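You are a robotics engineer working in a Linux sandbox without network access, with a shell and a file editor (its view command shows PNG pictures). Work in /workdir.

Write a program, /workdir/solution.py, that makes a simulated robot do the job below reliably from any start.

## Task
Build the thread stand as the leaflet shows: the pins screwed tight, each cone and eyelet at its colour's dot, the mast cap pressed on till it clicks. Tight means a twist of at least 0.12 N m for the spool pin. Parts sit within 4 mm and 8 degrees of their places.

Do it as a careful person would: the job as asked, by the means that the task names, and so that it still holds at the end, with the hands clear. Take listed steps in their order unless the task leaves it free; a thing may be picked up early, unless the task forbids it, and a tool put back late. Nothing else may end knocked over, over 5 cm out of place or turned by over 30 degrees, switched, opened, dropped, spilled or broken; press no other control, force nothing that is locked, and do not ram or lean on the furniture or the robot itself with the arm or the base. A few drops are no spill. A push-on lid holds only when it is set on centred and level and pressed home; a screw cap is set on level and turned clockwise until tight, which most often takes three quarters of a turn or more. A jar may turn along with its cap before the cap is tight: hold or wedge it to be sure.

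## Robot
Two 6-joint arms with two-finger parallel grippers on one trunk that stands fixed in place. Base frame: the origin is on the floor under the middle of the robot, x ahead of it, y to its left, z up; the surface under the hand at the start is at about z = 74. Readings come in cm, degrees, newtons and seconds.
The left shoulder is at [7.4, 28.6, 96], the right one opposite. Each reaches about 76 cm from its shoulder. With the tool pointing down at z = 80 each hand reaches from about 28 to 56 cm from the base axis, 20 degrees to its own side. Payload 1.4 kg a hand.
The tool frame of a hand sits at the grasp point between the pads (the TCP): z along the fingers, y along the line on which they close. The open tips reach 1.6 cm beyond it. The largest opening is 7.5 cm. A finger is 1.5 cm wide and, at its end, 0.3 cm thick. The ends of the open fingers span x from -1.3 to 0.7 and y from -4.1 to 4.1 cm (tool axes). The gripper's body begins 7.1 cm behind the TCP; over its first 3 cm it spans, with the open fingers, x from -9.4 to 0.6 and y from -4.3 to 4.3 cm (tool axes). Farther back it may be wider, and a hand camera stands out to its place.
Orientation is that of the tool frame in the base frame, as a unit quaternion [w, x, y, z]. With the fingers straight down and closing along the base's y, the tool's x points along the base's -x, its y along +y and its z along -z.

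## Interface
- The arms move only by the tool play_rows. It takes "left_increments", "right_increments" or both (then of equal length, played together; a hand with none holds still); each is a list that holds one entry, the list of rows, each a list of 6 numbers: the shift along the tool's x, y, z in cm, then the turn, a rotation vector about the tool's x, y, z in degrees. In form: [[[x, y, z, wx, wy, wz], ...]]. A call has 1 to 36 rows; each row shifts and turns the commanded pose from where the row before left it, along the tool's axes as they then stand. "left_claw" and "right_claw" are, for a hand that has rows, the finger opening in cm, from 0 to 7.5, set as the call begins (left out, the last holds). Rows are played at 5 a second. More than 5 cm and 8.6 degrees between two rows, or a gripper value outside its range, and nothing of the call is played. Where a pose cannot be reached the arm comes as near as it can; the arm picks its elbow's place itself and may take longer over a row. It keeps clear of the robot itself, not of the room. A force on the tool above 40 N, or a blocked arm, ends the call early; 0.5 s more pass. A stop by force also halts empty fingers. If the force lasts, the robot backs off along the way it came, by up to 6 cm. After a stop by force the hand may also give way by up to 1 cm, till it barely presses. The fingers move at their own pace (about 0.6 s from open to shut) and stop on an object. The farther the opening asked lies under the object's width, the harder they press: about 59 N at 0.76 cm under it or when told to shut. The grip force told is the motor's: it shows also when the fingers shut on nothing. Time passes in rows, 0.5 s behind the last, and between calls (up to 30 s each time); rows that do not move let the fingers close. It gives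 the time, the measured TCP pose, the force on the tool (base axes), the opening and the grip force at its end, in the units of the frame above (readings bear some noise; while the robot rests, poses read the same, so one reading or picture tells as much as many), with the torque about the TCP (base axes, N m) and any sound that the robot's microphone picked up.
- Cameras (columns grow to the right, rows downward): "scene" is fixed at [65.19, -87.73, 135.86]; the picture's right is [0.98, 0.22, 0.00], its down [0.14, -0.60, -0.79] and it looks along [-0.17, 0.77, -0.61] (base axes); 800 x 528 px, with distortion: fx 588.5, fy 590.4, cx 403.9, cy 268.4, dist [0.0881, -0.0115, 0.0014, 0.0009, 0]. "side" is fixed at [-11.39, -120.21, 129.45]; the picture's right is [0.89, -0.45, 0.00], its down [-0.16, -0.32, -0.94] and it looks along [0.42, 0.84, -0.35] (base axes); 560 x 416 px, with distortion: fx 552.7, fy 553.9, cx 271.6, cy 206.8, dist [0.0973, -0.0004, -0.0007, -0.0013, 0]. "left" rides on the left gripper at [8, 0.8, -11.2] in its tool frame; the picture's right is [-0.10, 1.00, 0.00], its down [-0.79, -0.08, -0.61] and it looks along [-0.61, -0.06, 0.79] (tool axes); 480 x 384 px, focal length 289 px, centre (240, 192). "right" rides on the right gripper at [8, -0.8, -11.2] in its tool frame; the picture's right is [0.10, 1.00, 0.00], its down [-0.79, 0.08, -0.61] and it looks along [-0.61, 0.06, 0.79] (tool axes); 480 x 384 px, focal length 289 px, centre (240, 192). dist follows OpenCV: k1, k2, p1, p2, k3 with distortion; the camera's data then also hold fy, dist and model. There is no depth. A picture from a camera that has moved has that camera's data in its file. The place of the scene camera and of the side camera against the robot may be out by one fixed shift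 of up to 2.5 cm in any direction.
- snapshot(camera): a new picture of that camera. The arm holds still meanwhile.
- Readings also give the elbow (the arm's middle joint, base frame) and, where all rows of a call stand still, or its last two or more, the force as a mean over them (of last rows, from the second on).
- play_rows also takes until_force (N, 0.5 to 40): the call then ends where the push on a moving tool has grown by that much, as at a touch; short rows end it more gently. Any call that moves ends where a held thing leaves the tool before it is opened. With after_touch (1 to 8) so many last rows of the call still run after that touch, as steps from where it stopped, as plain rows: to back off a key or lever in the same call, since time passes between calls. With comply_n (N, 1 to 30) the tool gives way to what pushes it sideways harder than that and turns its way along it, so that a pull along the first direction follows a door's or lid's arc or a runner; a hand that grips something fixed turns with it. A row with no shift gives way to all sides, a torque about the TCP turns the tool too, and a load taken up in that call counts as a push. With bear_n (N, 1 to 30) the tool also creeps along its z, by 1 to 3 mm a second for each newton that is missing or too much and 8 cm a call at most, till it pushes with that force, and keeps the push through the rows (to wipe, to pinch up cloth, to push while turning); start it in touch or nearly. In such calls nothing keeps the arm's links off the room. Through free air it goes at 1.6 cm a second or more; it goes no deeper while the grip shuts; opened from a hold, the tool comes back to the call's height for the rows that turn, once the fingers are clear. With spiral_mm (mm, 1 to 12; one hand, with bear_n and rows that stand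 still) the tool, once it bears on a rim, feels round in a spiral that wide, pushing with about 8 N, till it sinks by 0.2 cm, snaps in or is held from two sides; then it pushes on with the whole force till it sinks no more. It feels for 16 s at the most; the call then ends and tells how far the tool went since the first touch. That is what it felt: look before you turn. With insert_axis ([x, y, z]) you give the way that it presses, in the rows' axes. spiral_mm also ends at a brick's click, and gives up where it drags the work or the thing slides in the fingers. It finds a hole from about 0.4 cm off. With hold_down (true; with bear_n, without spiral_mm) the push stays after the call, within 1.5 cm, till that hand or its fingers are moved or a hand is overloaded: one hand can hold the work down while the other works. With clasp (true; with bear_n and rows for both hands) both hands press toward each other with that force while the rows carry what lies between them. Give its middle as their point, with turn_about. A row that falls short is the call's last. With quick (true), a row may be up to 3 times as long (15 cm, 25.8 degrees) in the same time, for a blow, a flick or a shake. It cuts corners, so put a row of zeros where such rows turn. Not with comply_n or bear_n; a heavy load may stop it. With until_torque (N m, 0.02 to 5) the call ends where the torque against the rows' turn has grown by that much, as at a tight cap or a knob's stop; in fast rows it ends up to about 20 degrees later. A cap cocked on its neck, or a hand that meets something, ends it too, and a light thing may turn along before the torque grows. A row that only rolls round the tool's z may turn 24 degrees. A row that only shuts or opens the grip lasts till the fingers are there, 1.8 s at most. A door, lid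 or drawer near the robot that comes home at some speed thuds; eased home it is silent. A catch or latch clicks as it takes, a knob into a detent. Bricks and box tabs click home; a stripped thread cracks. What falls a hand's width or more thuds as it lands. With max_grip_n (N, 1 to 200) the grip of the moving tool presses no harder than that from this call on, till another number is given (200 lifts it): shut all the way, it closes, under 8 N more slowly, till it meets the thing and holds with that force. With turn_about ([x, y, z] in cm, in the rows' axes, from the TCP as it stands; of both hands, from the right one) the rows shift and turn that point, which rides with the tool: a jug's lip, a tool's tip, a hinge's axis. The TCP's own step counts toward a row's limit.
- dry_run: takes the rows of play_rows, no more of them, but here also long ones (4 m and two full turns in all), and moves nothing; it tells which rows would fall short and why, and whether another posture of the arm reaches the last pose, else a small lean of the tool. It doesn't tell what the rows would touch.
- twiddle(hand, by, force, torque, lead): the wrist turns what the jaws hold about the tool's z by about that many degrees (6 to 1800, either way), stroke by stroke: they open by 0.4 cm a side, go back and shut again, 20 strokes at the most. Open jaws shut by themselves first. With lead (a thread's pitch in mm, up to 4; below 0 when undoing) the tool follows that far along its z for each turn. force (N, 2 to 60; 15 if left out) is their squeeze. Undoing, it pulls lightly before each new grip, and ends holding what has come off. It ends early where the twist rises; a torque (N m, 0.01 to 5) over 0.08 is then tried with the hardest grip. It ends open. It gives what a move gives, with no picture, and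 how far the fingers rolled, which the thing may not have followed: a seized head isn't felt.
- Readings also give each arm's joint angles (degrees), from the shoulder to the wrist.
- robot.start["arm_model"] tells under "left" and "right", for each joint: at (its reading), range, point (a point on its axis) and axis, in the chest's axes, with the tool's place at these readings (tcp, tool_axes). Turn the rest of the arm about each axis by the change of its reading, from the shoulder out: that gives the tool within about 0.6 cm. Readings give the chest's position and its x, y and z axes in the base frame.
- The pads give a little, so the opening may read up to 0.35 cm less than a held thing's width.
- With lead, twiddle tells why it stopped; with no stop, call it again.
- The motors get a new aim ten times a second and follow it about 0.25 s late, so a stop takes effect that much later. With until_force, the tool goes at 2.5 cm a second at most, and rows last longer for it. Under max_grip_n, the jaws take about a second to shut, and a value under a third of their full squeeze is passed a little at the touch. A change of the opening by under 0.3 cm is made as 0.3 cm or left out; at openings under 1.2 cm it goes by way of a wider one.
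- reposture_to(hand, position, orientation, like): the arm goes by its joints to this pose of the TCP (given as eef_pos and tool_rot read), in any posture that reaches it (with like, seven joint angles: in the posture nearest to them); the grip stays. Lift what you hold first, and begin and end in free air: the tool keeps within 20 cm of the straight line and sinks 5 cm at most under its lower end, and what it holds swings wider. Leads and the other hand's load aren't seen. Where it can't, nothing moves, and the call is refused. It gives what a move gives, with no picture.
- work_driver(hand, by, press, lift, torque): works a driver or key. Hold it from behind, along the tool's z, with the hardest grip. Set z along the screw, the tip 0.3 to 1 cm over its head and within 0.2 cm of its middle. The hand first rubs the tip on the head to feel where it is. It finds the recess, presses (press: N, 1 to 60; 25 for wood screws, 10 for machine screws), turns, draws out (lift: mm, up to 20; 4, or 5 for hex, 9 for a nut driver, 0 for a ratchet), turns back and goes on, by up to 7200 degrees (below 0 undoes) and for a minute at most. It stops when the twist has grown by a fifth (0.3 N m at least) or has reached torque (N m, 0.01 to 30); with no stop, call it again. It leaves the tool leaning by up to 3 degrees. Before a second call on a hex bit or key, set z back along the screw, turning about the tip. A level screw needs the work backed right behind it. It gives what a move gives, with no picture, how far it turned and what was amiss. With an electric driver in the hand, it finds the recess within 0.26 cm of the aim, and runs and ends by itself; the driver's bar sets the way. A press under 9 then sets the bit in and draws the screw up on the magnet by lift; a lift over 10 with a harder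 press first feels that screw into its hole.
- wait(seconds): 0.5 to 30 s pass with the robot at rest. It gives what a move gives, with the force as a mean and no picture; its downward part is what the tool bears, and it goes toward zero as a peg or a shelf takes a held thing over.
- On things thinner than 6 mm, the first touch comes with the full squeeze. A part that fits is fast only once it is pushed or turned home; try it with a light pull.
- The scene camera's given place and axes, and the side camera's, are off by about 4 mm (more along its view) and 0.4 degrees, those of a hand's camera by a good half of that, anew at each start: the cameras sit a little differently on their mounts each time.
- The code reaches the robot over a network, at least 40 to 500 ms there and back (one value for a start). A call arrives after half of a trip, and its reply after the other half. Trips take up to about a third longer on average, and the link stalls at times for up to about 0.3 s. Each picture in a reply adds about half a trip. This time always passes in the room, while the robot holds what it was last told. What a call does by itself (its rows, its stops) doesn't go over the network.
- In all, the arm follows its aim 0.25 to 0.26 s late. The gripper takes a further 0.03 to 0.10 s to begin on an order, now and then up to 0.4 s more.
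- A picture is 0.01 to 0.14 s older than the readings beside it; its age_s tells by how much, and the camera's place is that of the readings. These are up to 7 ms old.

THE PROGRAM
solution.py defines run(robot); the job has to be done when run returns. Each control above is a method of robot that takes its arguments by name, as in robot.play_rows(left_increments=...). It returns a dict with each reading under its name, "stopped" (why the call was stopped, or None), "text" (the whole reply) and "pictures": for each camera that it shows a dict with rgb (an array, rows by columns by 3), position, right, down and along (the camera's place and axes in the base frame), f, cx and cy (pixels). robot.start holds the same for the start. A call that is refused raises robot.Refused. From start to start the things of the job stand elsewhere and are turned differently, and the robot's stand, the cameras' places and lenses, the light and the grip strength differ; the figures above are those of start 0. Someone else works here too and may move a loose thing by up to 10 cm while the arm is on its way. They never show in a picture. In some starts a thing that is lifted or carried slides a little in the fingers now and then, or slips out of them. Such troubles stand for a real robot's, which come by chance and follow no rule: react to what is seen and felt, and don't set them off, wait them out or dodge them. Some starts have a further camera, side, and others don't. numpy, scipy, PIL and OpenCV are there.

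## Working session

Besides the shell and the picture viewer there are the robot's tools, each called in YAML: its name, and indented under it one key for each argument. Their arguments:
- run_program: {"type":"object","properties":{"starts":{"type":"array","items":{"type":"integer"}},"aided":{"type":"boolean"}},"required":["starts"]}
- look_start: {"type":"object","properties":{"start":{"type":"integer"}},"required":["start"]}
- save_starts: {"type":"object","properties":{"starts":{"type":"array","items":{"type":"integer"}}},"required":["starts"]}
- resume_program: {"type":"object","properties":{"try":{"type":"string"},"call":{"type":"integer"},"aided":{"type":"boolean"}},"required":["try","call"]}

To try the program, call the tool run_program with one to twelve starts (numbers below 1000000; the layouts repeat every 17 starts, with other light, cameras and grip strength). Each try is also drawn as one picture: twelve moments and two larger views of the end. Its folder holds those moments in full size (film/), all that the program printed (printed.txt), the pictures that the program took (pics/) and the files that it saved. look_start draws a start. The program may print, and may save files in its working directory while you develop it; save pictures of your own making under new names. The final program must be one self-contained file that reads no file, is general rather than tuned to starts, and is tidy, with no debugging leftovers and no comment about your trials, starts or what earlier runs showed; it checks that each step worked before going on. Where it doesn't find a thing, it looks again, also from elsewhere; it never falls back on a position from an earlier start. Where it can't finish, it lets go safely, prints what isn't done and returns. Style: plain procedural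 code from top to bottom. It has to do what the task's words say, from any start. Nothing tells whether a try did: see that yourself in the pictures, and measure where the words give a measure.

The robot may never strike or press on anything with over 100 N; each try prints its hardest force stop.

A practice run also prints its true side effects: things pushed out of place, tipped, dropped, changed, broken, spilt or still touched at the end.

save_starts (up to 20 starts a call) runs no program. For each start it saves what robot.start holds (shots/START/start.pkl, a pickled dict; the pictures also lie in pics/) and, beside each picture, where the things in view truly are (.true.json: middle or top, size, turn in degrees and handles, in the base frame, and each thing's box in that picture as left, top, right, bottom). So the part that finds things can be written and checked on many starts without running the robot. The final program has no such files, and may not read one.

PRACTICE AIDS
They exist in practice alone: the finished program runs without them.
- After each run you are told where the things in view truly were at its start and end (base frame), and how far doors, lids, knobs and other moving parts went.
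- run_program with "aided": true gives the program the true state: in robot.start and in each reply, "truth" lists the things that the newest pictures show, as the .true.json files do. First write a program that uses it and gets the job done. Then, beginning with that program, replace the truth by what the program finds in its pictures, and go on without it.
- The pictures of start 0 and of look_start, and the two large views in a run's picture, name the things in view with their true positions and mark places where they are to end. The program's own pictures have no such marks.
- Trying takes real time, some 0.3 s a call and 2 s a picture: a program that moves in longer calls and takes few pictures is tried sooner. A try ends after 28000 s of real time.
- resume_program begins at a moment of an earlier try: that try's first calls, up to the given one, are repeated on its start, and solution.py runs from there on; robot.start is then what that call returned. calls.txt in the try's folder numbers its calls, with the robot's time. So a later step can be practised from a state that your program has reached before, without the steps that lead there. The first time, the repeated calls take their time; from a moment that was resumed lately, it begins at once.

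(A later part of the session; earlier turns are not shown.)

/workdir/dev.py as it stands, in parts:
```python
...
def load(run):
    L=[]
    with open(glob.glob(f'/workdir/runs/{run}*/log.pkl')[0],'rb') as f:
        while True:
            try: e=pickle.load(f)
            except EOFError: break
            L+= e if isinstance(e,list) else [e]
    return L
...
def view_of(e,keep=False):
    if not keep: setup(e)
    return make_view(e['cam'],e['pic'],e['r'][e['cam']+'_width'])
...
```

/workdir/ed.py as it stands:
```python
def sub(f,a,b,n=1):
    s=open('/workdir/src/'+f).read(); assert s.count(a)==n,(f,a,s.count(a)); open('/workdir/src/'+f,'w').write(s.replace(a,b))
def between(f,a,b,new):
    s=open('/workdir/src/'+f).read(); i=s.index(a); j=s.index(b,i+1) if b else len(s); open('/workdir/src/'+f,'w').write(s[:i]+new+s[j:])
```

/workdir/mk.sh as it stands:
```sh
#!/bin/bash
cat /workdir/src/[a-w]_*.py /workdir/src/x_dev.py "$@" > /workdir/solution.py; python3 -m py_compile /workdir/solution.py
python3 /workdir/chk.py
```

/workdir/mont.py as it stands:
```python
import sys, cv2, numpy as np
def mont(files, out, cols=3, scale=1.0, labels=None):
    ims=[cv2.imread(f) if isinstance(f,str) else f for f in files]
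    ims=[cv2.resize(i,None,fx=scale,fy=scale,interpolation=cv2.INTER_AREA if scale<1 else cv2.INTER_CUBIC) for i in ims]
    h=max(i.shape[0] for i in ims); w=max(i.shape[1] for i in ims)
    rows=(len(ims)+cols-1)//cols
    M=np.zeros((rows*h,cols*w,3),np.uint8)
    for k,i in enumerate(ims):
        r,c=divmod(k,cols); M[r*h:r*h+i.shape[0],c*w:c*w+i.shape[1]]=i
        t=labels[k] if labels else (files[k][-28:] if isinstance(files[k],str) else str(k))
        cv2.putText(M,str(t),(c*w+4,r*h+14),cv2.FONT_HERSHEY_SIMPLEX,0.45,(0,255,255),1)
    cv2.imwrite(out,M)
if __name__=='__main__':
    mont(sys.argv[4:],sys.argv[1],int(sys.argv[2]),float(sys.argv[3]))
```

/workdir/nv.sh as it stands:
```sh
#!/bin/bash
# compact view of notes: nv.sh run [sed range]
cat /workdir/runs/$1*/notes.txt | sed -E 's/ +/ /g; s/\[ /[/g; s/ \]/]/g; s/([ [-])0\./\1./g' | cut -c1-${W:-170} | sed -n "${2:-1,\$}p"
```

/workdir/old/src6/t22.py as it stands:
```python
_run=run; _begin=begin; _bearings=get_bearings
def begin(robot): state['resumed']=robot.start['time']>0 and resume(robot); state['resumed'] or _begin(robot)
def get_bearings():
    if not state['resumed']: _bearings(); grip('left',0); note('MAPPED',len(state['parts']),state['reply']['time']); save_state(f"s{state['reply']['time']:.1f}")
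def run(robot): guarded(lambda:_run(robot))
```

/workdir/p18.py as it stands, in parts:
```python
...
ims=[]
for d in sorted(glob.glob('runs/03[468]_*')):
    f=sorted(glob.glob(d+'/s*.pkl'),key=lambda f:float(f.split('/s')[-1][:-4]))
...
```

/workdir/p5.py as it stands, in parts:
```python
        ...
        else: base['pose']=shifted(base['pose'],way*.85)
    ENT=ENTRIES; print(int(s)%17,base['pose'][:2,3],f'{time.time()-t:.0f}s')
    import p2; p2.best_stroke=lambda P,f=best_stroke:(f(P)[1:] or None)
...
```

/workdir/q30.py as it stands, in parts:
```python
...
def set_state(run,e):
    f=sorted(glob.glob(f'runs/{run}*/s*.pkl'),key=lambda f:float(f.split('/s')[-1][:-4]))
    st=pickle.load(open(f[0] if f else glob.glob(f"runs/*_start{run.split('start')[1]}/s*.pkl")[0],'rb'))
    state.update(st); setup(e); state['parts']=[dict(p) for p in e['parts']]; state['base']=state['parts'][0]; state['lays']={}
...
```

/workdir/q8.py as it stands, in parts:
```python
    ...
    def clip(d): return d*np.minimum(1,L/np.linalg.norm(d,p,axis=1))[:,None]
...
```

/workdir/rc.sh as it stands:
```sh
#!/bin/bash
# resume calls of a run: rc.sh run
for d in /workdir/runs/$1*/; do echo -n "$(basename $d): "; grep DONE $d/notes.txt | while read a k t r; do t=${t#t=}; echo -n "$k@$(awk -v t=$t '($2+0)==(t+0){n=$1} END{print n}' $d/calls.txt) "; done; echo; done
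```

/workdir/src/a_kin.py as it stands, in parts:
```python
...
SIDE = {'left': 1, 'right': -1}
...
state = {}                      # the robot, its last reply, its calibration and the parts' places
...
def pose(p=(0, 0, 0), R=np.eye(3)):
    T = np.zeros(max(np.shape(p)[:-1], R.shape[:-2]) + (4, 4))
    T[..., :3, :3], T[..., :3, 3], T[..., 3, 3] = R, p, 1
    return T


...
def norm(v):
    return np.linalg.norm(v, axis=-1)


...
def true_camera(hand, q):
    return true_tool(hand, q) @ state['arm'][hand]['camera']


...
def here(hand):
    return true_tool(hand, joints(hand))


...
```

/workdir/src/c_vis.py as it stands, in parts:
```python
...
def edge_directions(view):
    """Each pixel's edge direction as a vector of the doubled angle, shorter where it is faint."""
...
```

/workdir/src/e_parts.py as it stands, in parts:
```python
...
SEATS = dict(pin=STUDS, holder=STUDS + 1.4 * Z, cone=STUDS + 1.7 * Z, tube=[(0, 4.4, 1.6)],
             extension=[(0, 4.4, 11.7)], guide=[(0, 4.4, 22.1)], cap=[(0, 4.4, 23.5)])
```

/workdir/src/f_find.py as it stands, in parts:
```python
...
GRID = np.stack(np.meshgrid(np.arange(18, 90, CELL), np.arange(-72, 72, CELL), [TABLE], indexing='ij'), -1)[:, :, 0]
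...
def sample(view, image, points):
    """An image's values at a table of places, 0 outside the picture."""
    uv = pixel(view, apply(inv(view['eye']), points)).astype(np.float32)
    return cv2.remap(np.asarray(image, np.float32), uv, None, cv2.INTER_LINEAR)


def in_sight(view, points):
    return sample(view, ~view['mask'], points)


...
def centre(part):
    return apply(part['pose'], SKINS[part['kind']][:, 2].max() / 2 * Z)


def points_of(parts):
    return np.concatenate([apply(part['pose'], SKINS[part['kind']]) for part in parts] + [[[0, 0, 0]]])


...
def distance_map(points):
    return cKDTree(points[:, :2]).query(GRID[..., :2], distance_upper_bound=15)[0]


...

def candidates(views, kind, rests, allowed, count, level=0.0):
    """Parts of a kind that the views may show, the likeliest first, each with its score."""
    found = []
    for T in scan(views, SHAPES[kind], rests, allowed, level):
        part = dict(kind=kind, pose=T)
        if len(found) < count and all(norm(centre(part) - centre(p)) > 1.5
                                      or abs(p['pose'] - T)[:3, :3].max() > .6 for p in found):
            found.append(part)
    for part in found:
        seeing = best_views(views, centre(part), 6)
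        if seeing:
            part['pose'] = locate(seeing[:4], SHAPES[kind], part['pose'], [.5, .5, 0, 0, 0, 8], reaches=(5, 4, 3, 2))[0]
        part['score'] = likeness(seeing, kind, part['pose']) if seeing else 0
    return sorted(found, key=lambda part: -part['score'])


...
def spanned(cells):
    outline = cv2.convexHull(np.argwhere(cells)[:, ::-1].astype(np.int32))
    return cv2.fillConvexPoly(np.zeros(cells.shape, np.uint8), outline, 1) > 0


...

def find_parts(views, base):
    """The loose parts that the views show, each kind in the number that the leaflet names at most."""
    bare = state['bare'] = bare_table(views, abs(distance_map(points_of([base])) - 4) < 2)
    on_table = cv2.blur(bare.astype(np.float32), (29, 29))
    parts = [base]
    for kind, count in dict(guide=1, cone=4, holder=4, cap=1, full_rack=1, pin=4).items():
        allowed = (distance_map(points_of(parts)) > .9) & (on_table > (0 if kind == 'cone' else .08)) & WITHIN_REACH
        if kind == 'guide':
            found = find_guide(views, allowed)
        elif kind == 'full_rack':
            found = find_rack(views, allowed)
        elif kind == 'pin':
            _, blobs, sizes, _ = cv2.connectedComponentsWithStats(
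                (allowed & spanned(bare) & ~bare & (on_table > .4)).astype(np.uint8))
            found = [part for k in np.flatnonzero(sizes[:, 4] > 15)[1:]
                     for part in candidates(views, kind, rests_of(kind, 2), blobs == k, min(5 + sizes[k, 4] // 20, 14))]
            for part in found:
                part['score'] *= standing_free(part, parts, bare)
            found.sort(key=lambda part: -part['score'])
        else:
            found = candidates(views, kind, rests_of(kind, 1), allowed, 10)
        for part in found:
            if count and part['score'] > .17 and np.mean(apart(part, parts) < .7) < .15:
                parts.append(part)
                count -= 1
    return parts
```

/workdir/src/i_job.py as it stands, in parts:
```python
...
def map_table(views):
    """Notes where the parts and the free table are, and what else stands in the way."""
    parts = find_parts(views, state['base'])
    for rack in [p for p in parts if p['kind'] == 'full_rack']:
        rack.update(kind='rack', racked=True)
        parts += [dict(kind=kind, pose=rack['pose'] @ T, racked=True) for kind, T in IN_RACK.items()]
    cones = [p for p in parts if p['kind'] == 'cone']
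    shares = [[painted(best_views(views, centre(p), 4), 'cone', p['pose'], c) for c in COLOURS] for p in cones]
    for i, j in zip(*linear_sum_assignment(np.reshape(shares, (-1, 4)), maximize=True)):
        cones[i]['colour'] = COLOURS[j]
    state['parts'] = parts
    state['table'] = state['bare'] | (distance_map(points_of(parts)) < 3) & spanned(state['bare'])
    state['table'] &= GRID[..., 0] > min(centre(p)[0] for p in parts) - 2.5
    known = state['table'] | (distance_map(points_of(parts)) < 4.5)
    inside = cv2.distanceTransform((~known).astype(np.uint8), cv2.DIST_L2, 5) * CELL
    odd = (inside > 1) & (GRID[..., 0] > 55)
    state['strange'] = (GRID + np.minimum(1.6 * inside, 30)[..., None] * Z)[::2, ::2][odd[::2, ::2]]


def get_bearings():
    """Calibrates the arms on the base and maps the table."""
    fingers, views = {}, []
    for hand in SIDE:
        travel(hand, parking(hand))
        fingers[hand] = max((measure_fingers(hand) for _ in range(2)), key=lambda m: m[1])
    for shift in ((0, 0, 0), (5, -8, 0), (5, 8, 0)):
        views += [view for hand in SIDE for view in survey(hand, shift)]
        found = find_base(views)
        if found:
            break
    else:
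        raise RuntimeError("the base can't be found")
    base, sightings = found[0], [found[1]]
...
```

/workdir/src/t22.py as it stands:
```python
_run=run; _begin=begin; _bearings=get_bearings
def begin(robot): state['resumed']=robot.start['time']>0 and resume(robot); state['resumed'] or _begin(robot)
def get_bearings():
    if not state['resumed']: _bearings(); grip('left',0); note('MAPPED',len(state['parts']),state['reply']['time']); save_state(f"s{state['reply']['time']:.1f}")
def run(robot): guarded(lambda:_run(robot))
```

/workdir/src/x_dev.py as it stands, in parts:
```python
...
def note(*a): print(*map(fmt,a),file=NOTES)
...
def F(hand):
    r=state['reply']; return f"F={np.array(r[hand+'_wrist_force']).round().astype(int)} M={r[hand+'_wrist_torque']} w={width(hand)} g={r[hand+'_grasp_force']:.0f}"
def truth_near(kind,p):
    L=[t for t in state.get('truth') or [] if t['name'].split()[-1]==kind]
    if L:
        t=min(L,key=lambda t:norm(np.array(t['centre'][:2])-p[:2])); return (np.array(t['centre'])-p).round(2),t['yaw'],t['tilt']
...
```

View /workdir/v/a.png

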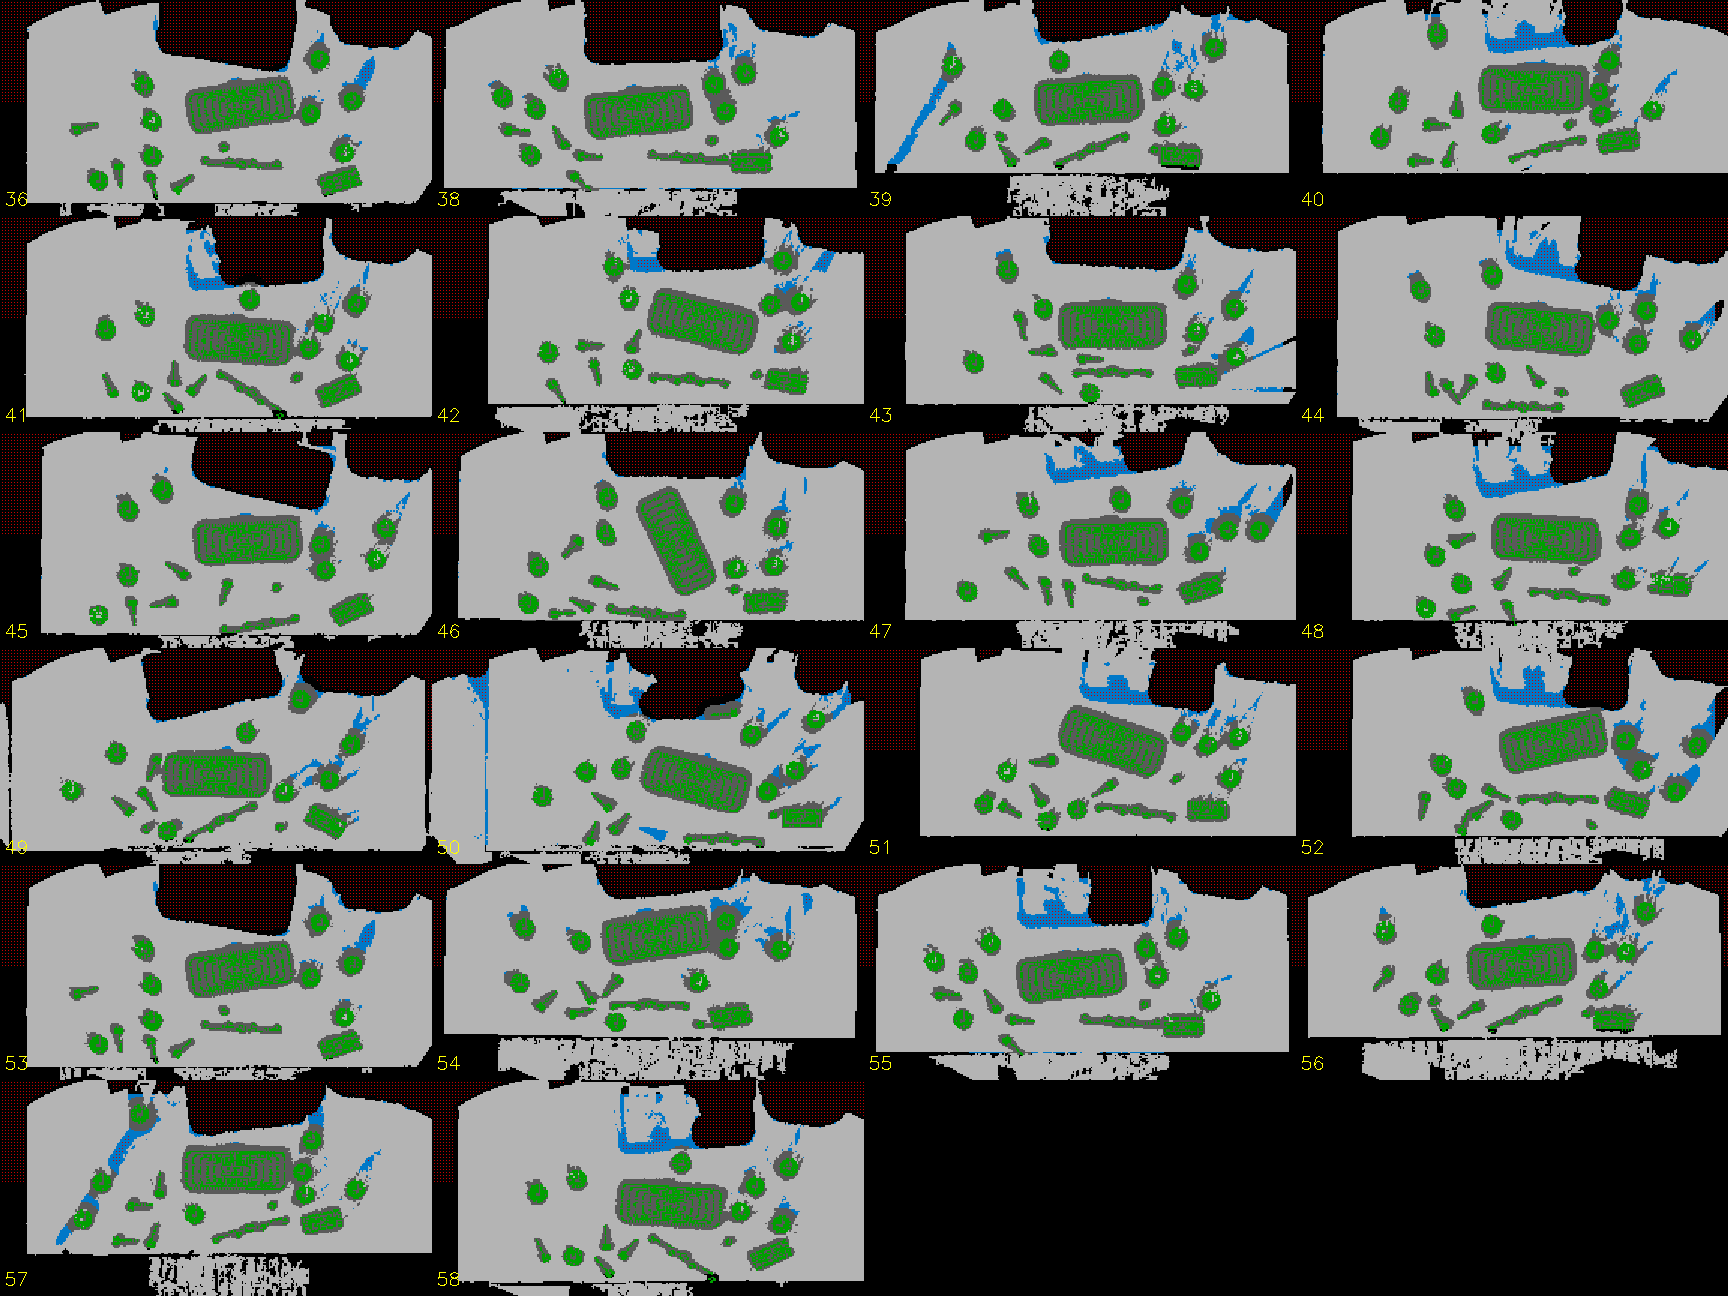

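```bash
cd /workdir; cat q24.py | head -20; cat dev.py | head -50; cat > p19.py <<'E'
from q30 import *
ims=[]
def paleness(views,seed):
    spots=GRID+.7*Z; W=[]
    for view in views:
        light=cv2.blur(view['rgb'].astype(np.float32),(5,5))+8
        seen=(in_sight(view,spots)>.99)&(norm(spots-view['eye'][:3,3])<62)&(sample(view,light[...,0],spots)<255)
        W.append(np.where(seen,sample(view,np.log(light[...,0]/light[...,2]),spots),np.nan))
    W=np.array(W)
    for hand in SIDE:
        own=np.array([v['hand']==hand for v in views])
        W[own]=np.nanmedian(W[own][:,seed])-W[own]
    return np.nanmedian(W,0)
for d in sorted(glob.glob('runs/03[468]_*')):
    run=os.path.basename(d); L=load(run); n=next(i for i,e in enumerate(L) if e['parts']); set_state(run,L[n])
    V=[view_of(e,True) for e in L[:n] if e['tag']!='measure_fingers']
    for v in V: v['eye']=true_camera(v['hand'],v['q'])
    p=paleness(V,abs(distance_map(points_of([state['base']]))-4)<2)
    im=cv2.applyColorMap(np.clip(np.nan_to_num(p)*500+50,0,255).astype(np.uint8),cv2.COLORMAP_JET); im[np.isnan(p)]=0
    im=cv2.resize(im[::-1,::-1],None,fx=1.5,fy=1.5,interpolation=0); cv2.putText(im,d[-2:],(4,205),0,.6,(255,255,255),1); ims.append(im)
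ims+=[ims[0]*0]*(-len(ims)%4)
cv2.imwrite('v/a.png',np.vstack([np.hstack(ims[i:i+4]) for i in range(0,len(ims),4)]))
E
python3 p19.py 2>&1 | grep -v -i "warn\|nanmedian" | head
```

```text
from dev import *
import dev,os
dev.note=lambda *a:None
NAME=dict(pin='spool pin',holder='cone holder',cone='thread cone',tube='mast tube',extension='mast extension',guide='thread guide',cap='mast cap',base='thread stand base')
UNDER=dict(pin=None, holder='pin', cone='pin', tube=None, extension='tube', guide='extension',cap='extension')
def cases(pat='03[34]'):
    out=[]
    for d in sorted(glob.glob(f'runs/{pat}_*')):
        try: L=load(os.path.basename(d))
        except Exception: continue
        for i,e in enumerate(L):
            if e['tag']=='look_in_hand' and e['truth']: out.append((os.path.basename(d),i,e))
    return out
def prep(e):
    v=view_of(e); state['parts']=[dict(p) for p in e['parts']]; state['base']=state['parts'][0]
    part=[p for p in state['parts'] if 'held' in p][0]
    return v,part
def tr(e,kind,p):
    L=[t for t in e['truth'] if t['name']==NAME[kind]]
    return min(L,key=lambda t:norm(np.array(t['centre'])-p)) if L else None
import sys,pickle,glob
for f in sorted(glob.glob('/workdir/src/[a-w]_*.py')): exec(compile(open(f).read(),f,'exec'))
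np.set_printoptions(precision=2,suppress=True,linewidth=160)
from mont import mont
from scipy.spatial import cKDTree
def load(run):
    L=[]
    with open(glob.glob(f'/workdir/runs/{run}*/log.pkl')[0],'rb') as f:
        while True:
            try: e=pickle.load(f)
            except EOFError: break
            L+= e if isinstance(e,list) else [e]
    return L
def setup(e):
    state.update(reply=e['r'],mount=e['mount']); state['arm']={h:arm_model(h,e['error'][h]) for h in SIDE}
def view_of(e,keep=False):
    if not keep: setup(e)
    return make_view(e['cam'],e['pic'],e['r'][e['cam']+'_width'])
def draw(view,items,s=3,crop=None,gamma=0.7,gap=4.):
    im=(255*(view['rgb'][:,:,::-1]/255.)**gamma).astype(np.uint8); im=cv2.resize(im,None,fx=s,fy=s,interpolation=cv2.INTER_CUBIC)
    for k,(shape,C) in enumerate(items):
        P,uv,n,K=marks(view,shape,C,gap=gap)
        for u in uv: cv2.circle(im,tuple(np.round((u+.5)*s*16-8).astype(int)),int(5+3*s),[(255,0,255),(0,255,0),(255,255,0)][k%3],-1,cv2.LINE_AA,4)
    if crop: im=im[int(crop[1]*s):int(crop[3]*s),int(crop[0]*s):int(crop[2]*s)]
    return im
def around(view,C,p=(0,0,0),w=60,h=None):
    u=pixel(view,apply(C,p)); h=h or w; u=np.clip(u,[w,h],[480-w,384-h]); return (u[0]-w,u[1]-h,u[0]+w,u[1]+h)
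def shapefit(fn,g0,views,reaches=(4,3,2,1.5),gs=0.3,ps=(1,1,1,3,3,3)):
    """views: list of (view,C). returns params and refined C's"""
    g0=np.array(g0,float); ng=len(g0); x=np.r_[g0,np.zeros(6*len(views))]
    F=(lambda g,p:fn(g,p)) if fn.__code__.co_argcount==2 else (lambda g,p:fn(g))
    for reach in reaches:
        E=[]
        for j,(pic,C) in enumerate(views):
            P,uv,n,K=marks(pic,F(x[:ng],pic),C@twist(x[ng+6*j:][:6]),gap=2.)
            d,st=find_edges(pic,uv,n,reach); ok=st>0.03; E.append(((uv+d[:,None]*n)[ok],n[ok],np.minimum(st[ok]/.12,1),K[ok]))
        def one(g,d,j):
            pic,C=views[j]; p=dict(pic); p['mask']=np.zeros_like(pic['mask'])
            P,uv,n,K=marks(p,F(g,p),C@twist(d),gap=.7); e,ne,w,Ke=E[j]
            i=cKDTree(np.c_[uv,K*100]).query(np.c_[e,Ke*100])[1]; m=n[i]*np.sign((n[i]*ne).sum(1))[:,None]
            return ((e-uv[i])*m).sum(1)
        for it in range(3):
            H=np.diag(1/np.r_[np.ones(ng)*gs,np.tile(ps,len(views))]**2); b=-H@(x-np.r_[g0,np.zeros(6*len(views))]); rs=[]
            for j in range(len(views)):
                idx=np.r_[np.arange(ng),ng+6*j+np.arange(6)]; y=x[idx]; r=one(y[:ng],y[ng:],j); J=[]
                for k in range(len(y)):
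                    h=.02 if k<ng+3 else .1; y2=y.copy(); y2[k]+=h; J.append(np.clip((one(y2[:ng],y2[ng:],j)-r)/h,-60,60))
                J=np.array(J).T; w=E[j][2]/(1+(r/(reach/4))**2)
                H[np.ix_(idx,idx)]+=J.T@(J*w[:,None]); b[idx]-=J.T@(w*r); rs.append(np.median(abs(r)))
            x=x+np.linalg.solve(H,b)
```

View /workdir/v/a.png

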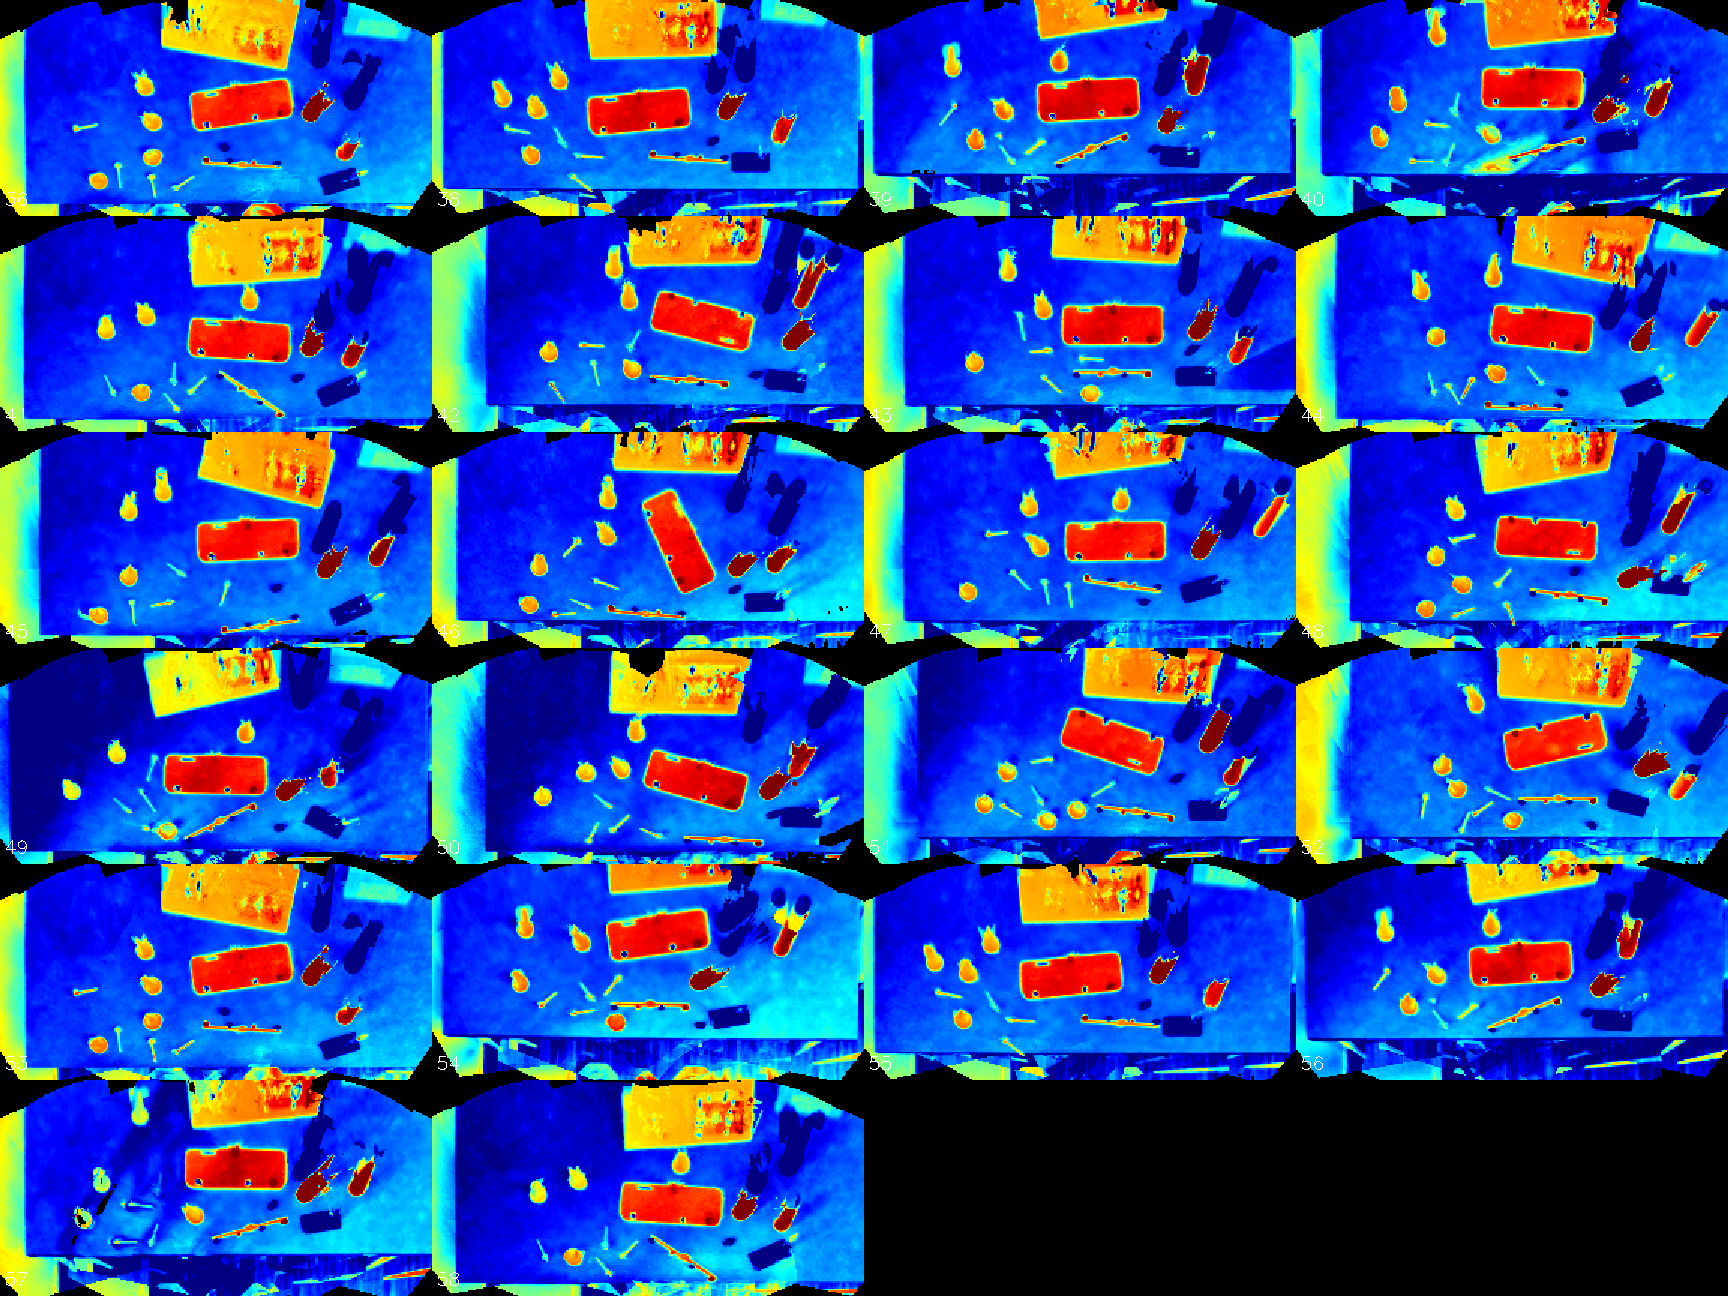

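```bash
cd /workdir; mkdir -p old/src8; cp src/*.py old/src8/; cat p15.py | head -40; grep -n "bare_table\|state\['bare'\]\|state\['table'\]" src/[a-w]_*.py
```

```text
from q30 import *
run='036_start45'; L=load(run); dev.note=print
G=[i for i,e in enumerate(L) if e['r']['time']>1745 and e['tag'] in('watch','reach_down')]; print([(i,L[i]['tag'][0]) for i in G])
for idx in ([115,116],[119],[154,155],[156,157]):
    e=L[idx[0]]; set_state(run,e); V=[view_of(L[i],True) for i in idx]
    c=np.array([33.4,-14.6,74.]) if idx[0]<130 else np.array([37.4,-13.5,74])
    O=[]
    for rest in rests_of('cap',3):
        P,m=locate(V,CAP,shifted(rest,c),[.3,.3,.05,0,0,8*(abs(rest[2,2])<.5)],.5); O.append((round(float(m),2),round(float(likeness(V,'cap',P)),2),int(round(P[2,2])),int(heading(P[:3,2]))))
    print(idx,sorted(O)[::-1][:5],[o for o in O if o[2]])
part=loose('cap')[0]; seat=state['base']['pose']@pose(SEATS['cap'][0])
for tilt,yaw in ((180,0),(90,0),(90,90),(90,180),(90,270)):
    part['pose']=shifted(resting('cap',tilt,yaw),c); m=plan_move(part,seat,2); print(tilt,yaw,m['cost'],m.get('last'),m.get('place',np.eye(4))[2,2])
src/f_find.py:219:def bare_table(views, seed):
src/f_find.py:283:    bare = state['bare'] = bare_table(views, abs(distance_map(points_of([base])) - 4) < 2)
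src/g_plan.py:169:    edge = cv2.distanceTransform((state['table'] & ~shunned).astype(np.uint8), cv2.DIST_L2, 5) * CELL
src/h_do.py:63:    bare, wiped = bare_table(views, state['bare']), [without(view, others) for view in views]
src/h_do.py:66:    top = (state['table'] | state['bare']) & WITHIN_REACH
src/i_job.py:16:    state['table'] = state['bare'] | (distance_map(points_of(parts)) < 3) & spanned(state['bare'])
src/i_job.py:17:    state['table'] &= GRID[..., 0] > min(centre(p)[0] for p in parts) - 2.5
src/i_job.py:18:    known = state['table'] | (distance_map(points_of(parts)) < 4.5)
```

```bash
cd /workdir; python3 - <<'E'
from ed import *
between('f_find.py','def bare_table(views, seed):','def candidates(','''def calmest(views, images):
    """For each cell of the table, the lower quartile of what the views' images tell of it."""
    spots = GRID + .7 * Z
    values = np.sort([np.where((in_sight(view, spots) > .99) & (norm(spots - view['eye'][:3, 3]) < 62),
                               sample(view, image, spots), 9) for view, image in zip(views, images)], 0)
    return np.take_along_axis(values, (values < 9).sum(0, keepdims=True) // 4, 0)[0]


def table_coloured(views, base):
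    """The cells that have the colour of the table round the base, in whatever light."""
    ring = GRID[abs(distance_map(points_of([base])) - 4) < 2][None]
    hues = [np.log(cv2.blur(view['rgb'].astype(np.float32), (5, 5)) + 8) @ [[1, 1], [0, -2], [-1, 1]] for view in views]
    usual = {hand: np.median(np.concatenate([sample(view, hue, ring)[in_sight(view, ring) > .99]
                                             for view, hue in zip(views, hues) if view['hand'] == hand]), 0)
             for hand in SIDE}
    return calmest(views, [((hue - usual[view['hand']]) / [-.2, .16]).max(2) for view, hue in zip(views, hues)]) < 1


def bare_table(views, seed):
    """The cells of the table on which nothing lies: they show no edges and join up with many of the seed's cells."""
    edges = [cv2.dilate(np.maximum(norm(edge_directions(view)), view['mask']), np.ones((3, 3))) for view in views]
    count, regions = cv2.connectedComponents((calmest(views, edges) < .2).astype(np.uint8), connectivity=4)
    return (np.bincount(regions[seed], minlength=count) > 600)[regions] & (regions > 0)


''')
sub('f_find.py','''def find_parts(views, base):
    """The loose parts that the views show, each kind in the number that the leaflet names at most."""
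    bare = state['bare'] = bare_table(views, abs(distance_map(points_of([base])) - 4) < 2)
''','''def find_parts(views, base, bare):
    """The loose parts that the views show, each kind in the number that the leaflet names at most."""
''')
sub('i_job.py','''    parts = find_parts(views, state['base'])
''','''    coloured = table_coloured(views, state['base'])
    bare = bare_table(views, coloured & (GRID[..., 0] > 38))
    parts = find_parts(views, state['base'], bare)
''')
between('i_job.py',"    state['table'] = state['bare'] |","    inside = cv2.dist",'''    away = distance_map(points_of(parts))
    foreign = cv2.blur((~coloured & (away > 1.5)).astype(np.float32), (13, 13)) > .45
    state['bare'] = bare & ~foreign
    table = (state['bare'] | (away < 3) & spanned(bare)) & (GRID[..., 0] > min(centre(p)[0] for p in parts) - 2.5)
    disc = cv2.getStructuringElement(cv2.MORPH_ELLIPSE, (17, 17))          # bridges the edges of shadows
    state['table'] = (cv2.morphologyEx(table.astype(np.uint8), cv2.MORPH_CLOSE, disc) > 0) & ~foreign
    known = state['table'] | (away < 4.5) & ~foreign
''')
E
cat > p19.py <<'E'
from q30 import *
import dev
ims=[]; R=[os.path.basename(d) for p in sys.argv[2:] for d in sorted(glob.glob(f'runs/{p}'))]
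for run in R:
    L=load(run); n=next(i for i,e in enumerate(L) if e['parts']); set_state(run,L[n]); old=list(state['parts'])
    V=[view_of(e,True) for e in L[:n] if e['tag']!='measure_fingers']
    for v in V: v['eye']=true_camera(v['hand'],v['q'])
    state['base']=dict(kind='base',pose=old[0]['pose'],seat=np.eye(4)); t=time.time()
    if sys.argv[1]=='fast': dev.find_parts=lambda *a:[dict(p) for p in old]
    map_table(V); new=state['parts']
    odd=lambda A,B:[(p['kind'],centre(p).round().tolist(),round(float(p.get('score',0)),2)) for p in A if not any(q['kind']==p['kind'] and norm(centre(p)-centre(q))<1.2 for q in B)]
    print(run,len(old),len(new),'gone',odd(old,new),'new',odd(new,old),f'{time.time()-t:.0f}s',flush=True)
    im=np.zeros(GRID.shape[:2]+(3,),np.uint8)
    im[state['bare']]=(60,60,120); im[state['table']]=(90,90,90); im[state['bare']&state['table']]=(180,180,180)
    im[distance_map(points_of(state['parts']))<.4]=(0,160,0); im[distance_map(state['strange'])<.4]=(0,0,200)
    im=cv2.resize(im[::-1,::-1],None,fx=1.5,fy=1.5,interpolation=0); cv2.putText(im,run[-2:],(4,205),0,.6,(0,255,255),1); ims.append(im)
ims+=[ims[0]*0]*(-len(ims)%4)
cv2.imwrite('v/a.png',np.vstack([np.hstack(ims[i:i+4]) for i in range(0,len(ims),4)]))
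E
python3 p19.py fast '03[468]_*' 2>&1 | tail -3
```

```text
038_start56 18 18 gone [] new [] 1s
038_start57 18 18 gone [] new [] 1s
038_start58 18 18 gone [] new [] 1s
```

View /workdir/v/a.png

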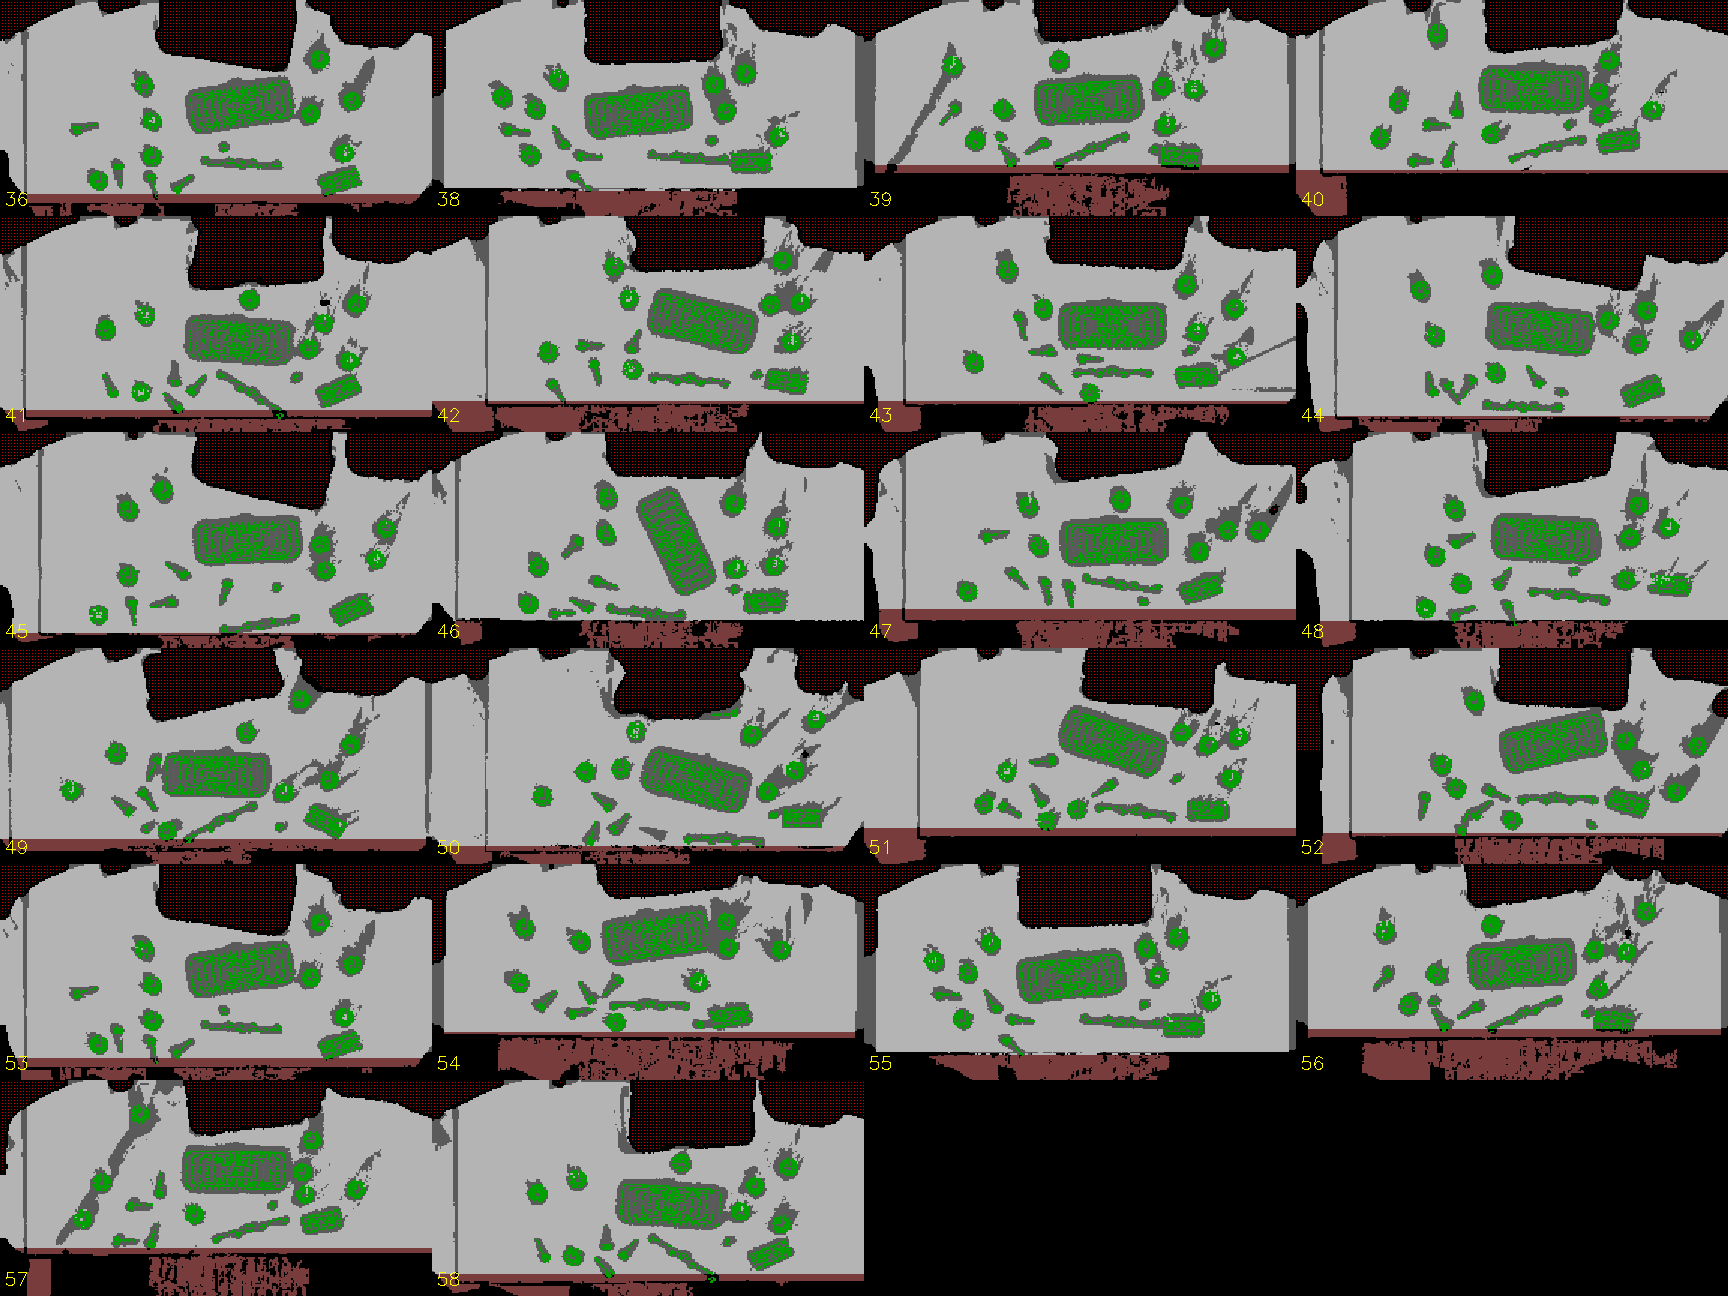

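```bash
cd /workdir; python3 - <<'E'
from ed import *
sub('i_job.py',"coloured & (GRID[..., 0] > 38))","coloured & (GRID[..., 0] > 38) & (abs(GRID[..., 1]) < 48))")
sub('i_job.py',"MORPH_CLOSE, disc) > 0","MORPH_CLOSE, disc, borderValue=0) > 0")
E
(OMP_NUM_THREADS=1 python3 p19.py full '03[46]_*' > v/m1.txt 2>&1 &  OMP_NUM_THREADS=1 python3 p19.py full '038_*' '033_*' > v/m2.txt 2>&1; wait); cat v/m1.txt v/m2.txt | cut -c1-220 | head -40
```

```text
034_start36 18 18 gone [] new [] 40s
034_start38 18 18 gone [] new [] 42s
034_start39 18 18 gone [] new [] 39s
034_start40 18 18 gone [] new [] 30s
034_start41 18 18 gone [] new [] 36s
034_start42 18 18 gone [] new [] 37s
036_start43 18 18 gone [] new [] 42s
036_start44 18 18 gone [] new [] 39s
036_start45 18 18 gone [] new [] 35s
036_start46 18 18 gone [] new [] 37s
036_start47 18 18 gone [] new [] 46s
036_start48 18 18 gone [] new [] 42s
036_start49 18 18 gone [] new [] 43s
036_start50 18 18 gone [('pin', [68.0, -26.0, 75.0], 0.32)] new [('pin', [28.0, -1.0, 75.0], 0.44)] 46s
038_start51 18 18 gone [] new [] 35s
038_start52 18 18 gone [] new [] 39s
038_start53 18 18 gone [] new [] 34s
038_start54 18 18 gone [] new [] 34s
038_start55 18 18 gone [] new [] 38s
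038_start56 18 18 gone [] new [] 42s
038_start57 18 18 gone [] new [] 40s
038_start58 18 18 gone [] new [] 34s
033_start35 18 18 gone [] new [] 37s
033_start37 18 18 gone [('pin', [40.0, 23.0, 75.0], 0.28)] new [('pin', [40.0, 22.0, 75.0], 0.65)] 37s
```

```bash
cd /workdir; ./rc.sh 038 | tail -1; cat src/t24.py; cat > src/t25.py <<'E'
_straight=straight; _grip=grip; _lift=lift
def peek(tag):
    p=[p for p in state['parts'] if p['kind']=='cone' and p.get('colour')=='yellow'][0]; h=p.get('hand','right')
    r=state['robot'].snapshot(camera='scene'); state['truth']=r['truth']
    seat=(state['base']['pose']@pose(SEATS['cone'][0]))[:3,3]+5.5*Z
    note('PEEK',tag,(here(h)[:3,3]-seat),F(h),truth_near('cone',seat), truth_near('holder',seat-3.6*Z))
def straight(hand,T,step=3.0,**o):
    r=_straight(hand,T,step,**o)
    if T[1,3]>-5: peek('straight')
    return r
_let_go=let_go
def let_go(part,rise):
    _let_go(part,rise); peek('let go')
def report(part): raise SystemExit
E
./mk.sh src/t22.py src/t25.py
```

```text
038_start58: pin@196 pin@397 pin@548 pin@705 holder@731 holder@754 holder@781 holder@807 cone@835 
_turn_nut=turn_nut; _play=play; CNT=[0]
def turn_nut(part,*a):
    global play
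    if part['turned']==0:
        def play(hand,path,claw=None,**k):
            r=_play(hand,path,claw,**k); return r and not (part['turned']>500 and claw is None and not k and len(path)>4)
    _turn_nut(part,*a); play=_play
_put_on=put_on
def put_on(*a):
    _put_on(*a); raise RuntimeError('test over')
undefined: {}
unused: ['_grip', '_lift']
```

resume_program:
  try: "038_start58"
  call: 835
  aided: true

```text
start 58: the program ran to its end; ended at 1560 s after 33 calls; force stops 0; side effects: none; picture: runs/039_start58/film.png
truly, at the start (base frame, cm): thread stand base middle [47.7, -8.0, 76.2], turned -94.0 degrees; cone holder middle [56.4, 23.2, 76.2], turned -176.0 degrees; thread cone middle [60.0, -47.0, 79.5], turned 135.0 degrees; cone holder middle [30.7, 24.5, 76.2], turned -80.0 degrees; thread cone middle [41.2, -44.5, 79.5], turned -11.0 degrees; cone holder middle [51.7, 36.3, 76.2], turned 179.0 degrees; thread cone middle [53.9, -36.0, 79.5], turned 13.0 degrees; cone holder middle [61.7, -11.5, 76.2], turned -70.0 degrees; thread cone middle [45.4, -31.2, 79.5], turned -75.0 degrees; mast tube middle [29.8, -38.3, 81.0], turned -66.0 degrees; mast extension middle [32.4, -44.2, 81.1], turned -66.0 degrees; thread guide middle [30.1, -12.0, 74.7], turned -124.0 degrees; spool pin middle [33.3, 5.7, 74.7], turned -40.0 degrees; spool pin middle [27.6, 14.5, 74.7], turned 40.0 degrees; spool pin middle [37.2, 13.6, 74.7], turned 2.0 degrees; spool pin middle [33.1, 35.1, 74.7], turned 25.0 degrees
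truly, at the end (base frame, cm): thread stand base middle [48.8, -8.5, 76.2], turned -89.0 degrees; cone holder middle [48.0, -4.4, 79.2], turned 153.0 degrees; thread cone middle [48.0, 3.5, 82.8], turned -163.0 degrees; cone holder middle [48.1, -12.4, 79.2], turned -125.0 degrees; thread cone middle [41.2, -44.5, 79.5], turned -11.0 degrees; cone holder middle [47.9, 3.6, 79.2], turned 150.0 degrees; thread cone middle [53.9, -36.0, 79.5], turned 13.0 degrees; cone holder middle [48.3, -20.4, 79.2], turned -103.0 degrees; thread cone middle [48.3, -20.3, 82.8], turned -59.0 degrees; mast tube middle [29.8, -38.3, 81.0], turned -66.0 degrees; mast extension middle [32.4, -44.2, 81.1], turned -66.0 degrees; thread guide middle [30.1, -12.0, 74.7], turned -124.0 degrees; spool pin middle [47.9, 3.5, 79.6], turned 120.0 degrees; spool pin middle [48.1, -12.5, 79.6], turned 123.0 degrees; spool pin middle [48.2, -20.5, 79.6], turned 9.0 degrees; spool pin middle [48.0, -4.5, 79.6], turned 140.0 degrees
```

```bash
cd /workdir; ./nv.sh 039_start58 | cut -c1-210 | head -30
```

```text
move .65 True [61. -47. 80.] [48. 4. 77.] 45
 [1 reach_down t=1525]
take cone right 2 [-.03 .34 .02 . .] .64 .63
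 down [.05 .04 .17] F=[1 -1 3] M=[.0, .07, .01] w=6.23 g=0
 [2 look_in_hand t=1539]
 held [-.07 .01 -.12 .41 .87 -.35] .91
 target [.25 .23 -.01] .61 [.25 .22 -.01] .27
PEEK straight [.13 .22 8.82] F=[0 0 1] M=[-.04, .06, .0] w=4.57 g=17 (array([-.17, .15, 6.8]), -163.0, 1) (array([-.27, -.05, .]), 150.0, 0)
PEEK straight [.22 .13 8.58] F=[0 1 1] M=[-.08, .06, -.03] w=4.57 g=17 (array([-.07, .05, 6.6]), -163.0, 1) (array([-.27, -.05, .]), 150.0, 0)
PEEK straight [.22 .13 6.99] F=[0 0 1] M=[-.04, .03, -.02] w=4.57 g=17 (array([-.07, -.05, 5.]), -163.0, 0) (array([-.27, -.05, .]), 150.0, 0)
PEEK straight [.3 .06 4.97] F=[0 1 1] M=[-.07, .05, -.01] w=4.57 g=17 (array([-.07, -.05, 3.]), -163.0, 0) (array([-.27, -.05, .]), 150.0, 0)
PEEK straight [.26 .09 3.4] F=[0 0 1] M=[-.04, .05, -.05] w=4.57 g=18 (array([-.07, -.05, 1.4]), -163.0, 0) (array([-.27, -.05, .]), 149.0, 0)
PEEK straight [.28 .09 1.93] F=[-2 -1 9] M=[.09, -.24, -.06] w=4.57 g=17 (array([-.07, -.05, .]), -163.0, 1) (array([-.17, -.05, .]), 150.0, 0)
PEEK straight [.29 .09 1.98] F=[-4 -2 4] M=[.02, -.18, -.04] w=4.57 g=17 (array([-.07, -.05, .]), -163.0, 1) (array([-.17, -.05, .]), 150.0, 0)
PEEK let go [.54 .18 9.08] F=[-5 -4 -2] M=[.04, -.06, .05] w=5.98 g=0 (array([-.17, -.15, .]), -163.0, 0) (array([-.27, -.05, .]), 150.0, 0)
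 sits [-.03 .07 .03 -.17] .79 [.03 -.02 .04] .95
```

```bash
cd /workdir; cat > solution.py <<'E'
import numpy as np
def run(robot):
    def peek(tag,r):
        s=robot.snapshot(camera='scene'); robot.snapshot(camera='right')
        print(tag,r['right_eef_pos'],r['right_width'],r['right_grasp_force'],r['right_wrist_force'],[(t['name'][-4:],t['centre'],t['tilt']) for t in s['truth'] if abs(t['centre'][1]-4)<4 and t['centre'][0]>44])
    peek('start',robot.start)
    peek('open',robot.play_rows(right_increments=[[[0]*6]*2],right_claw=6.0))
    for k in range(3): peek('lift',robot.play_rows(right_increments=[[[-1.5,0,-1.5,0,0,0]]]))
E
```

```text
(no output)
```

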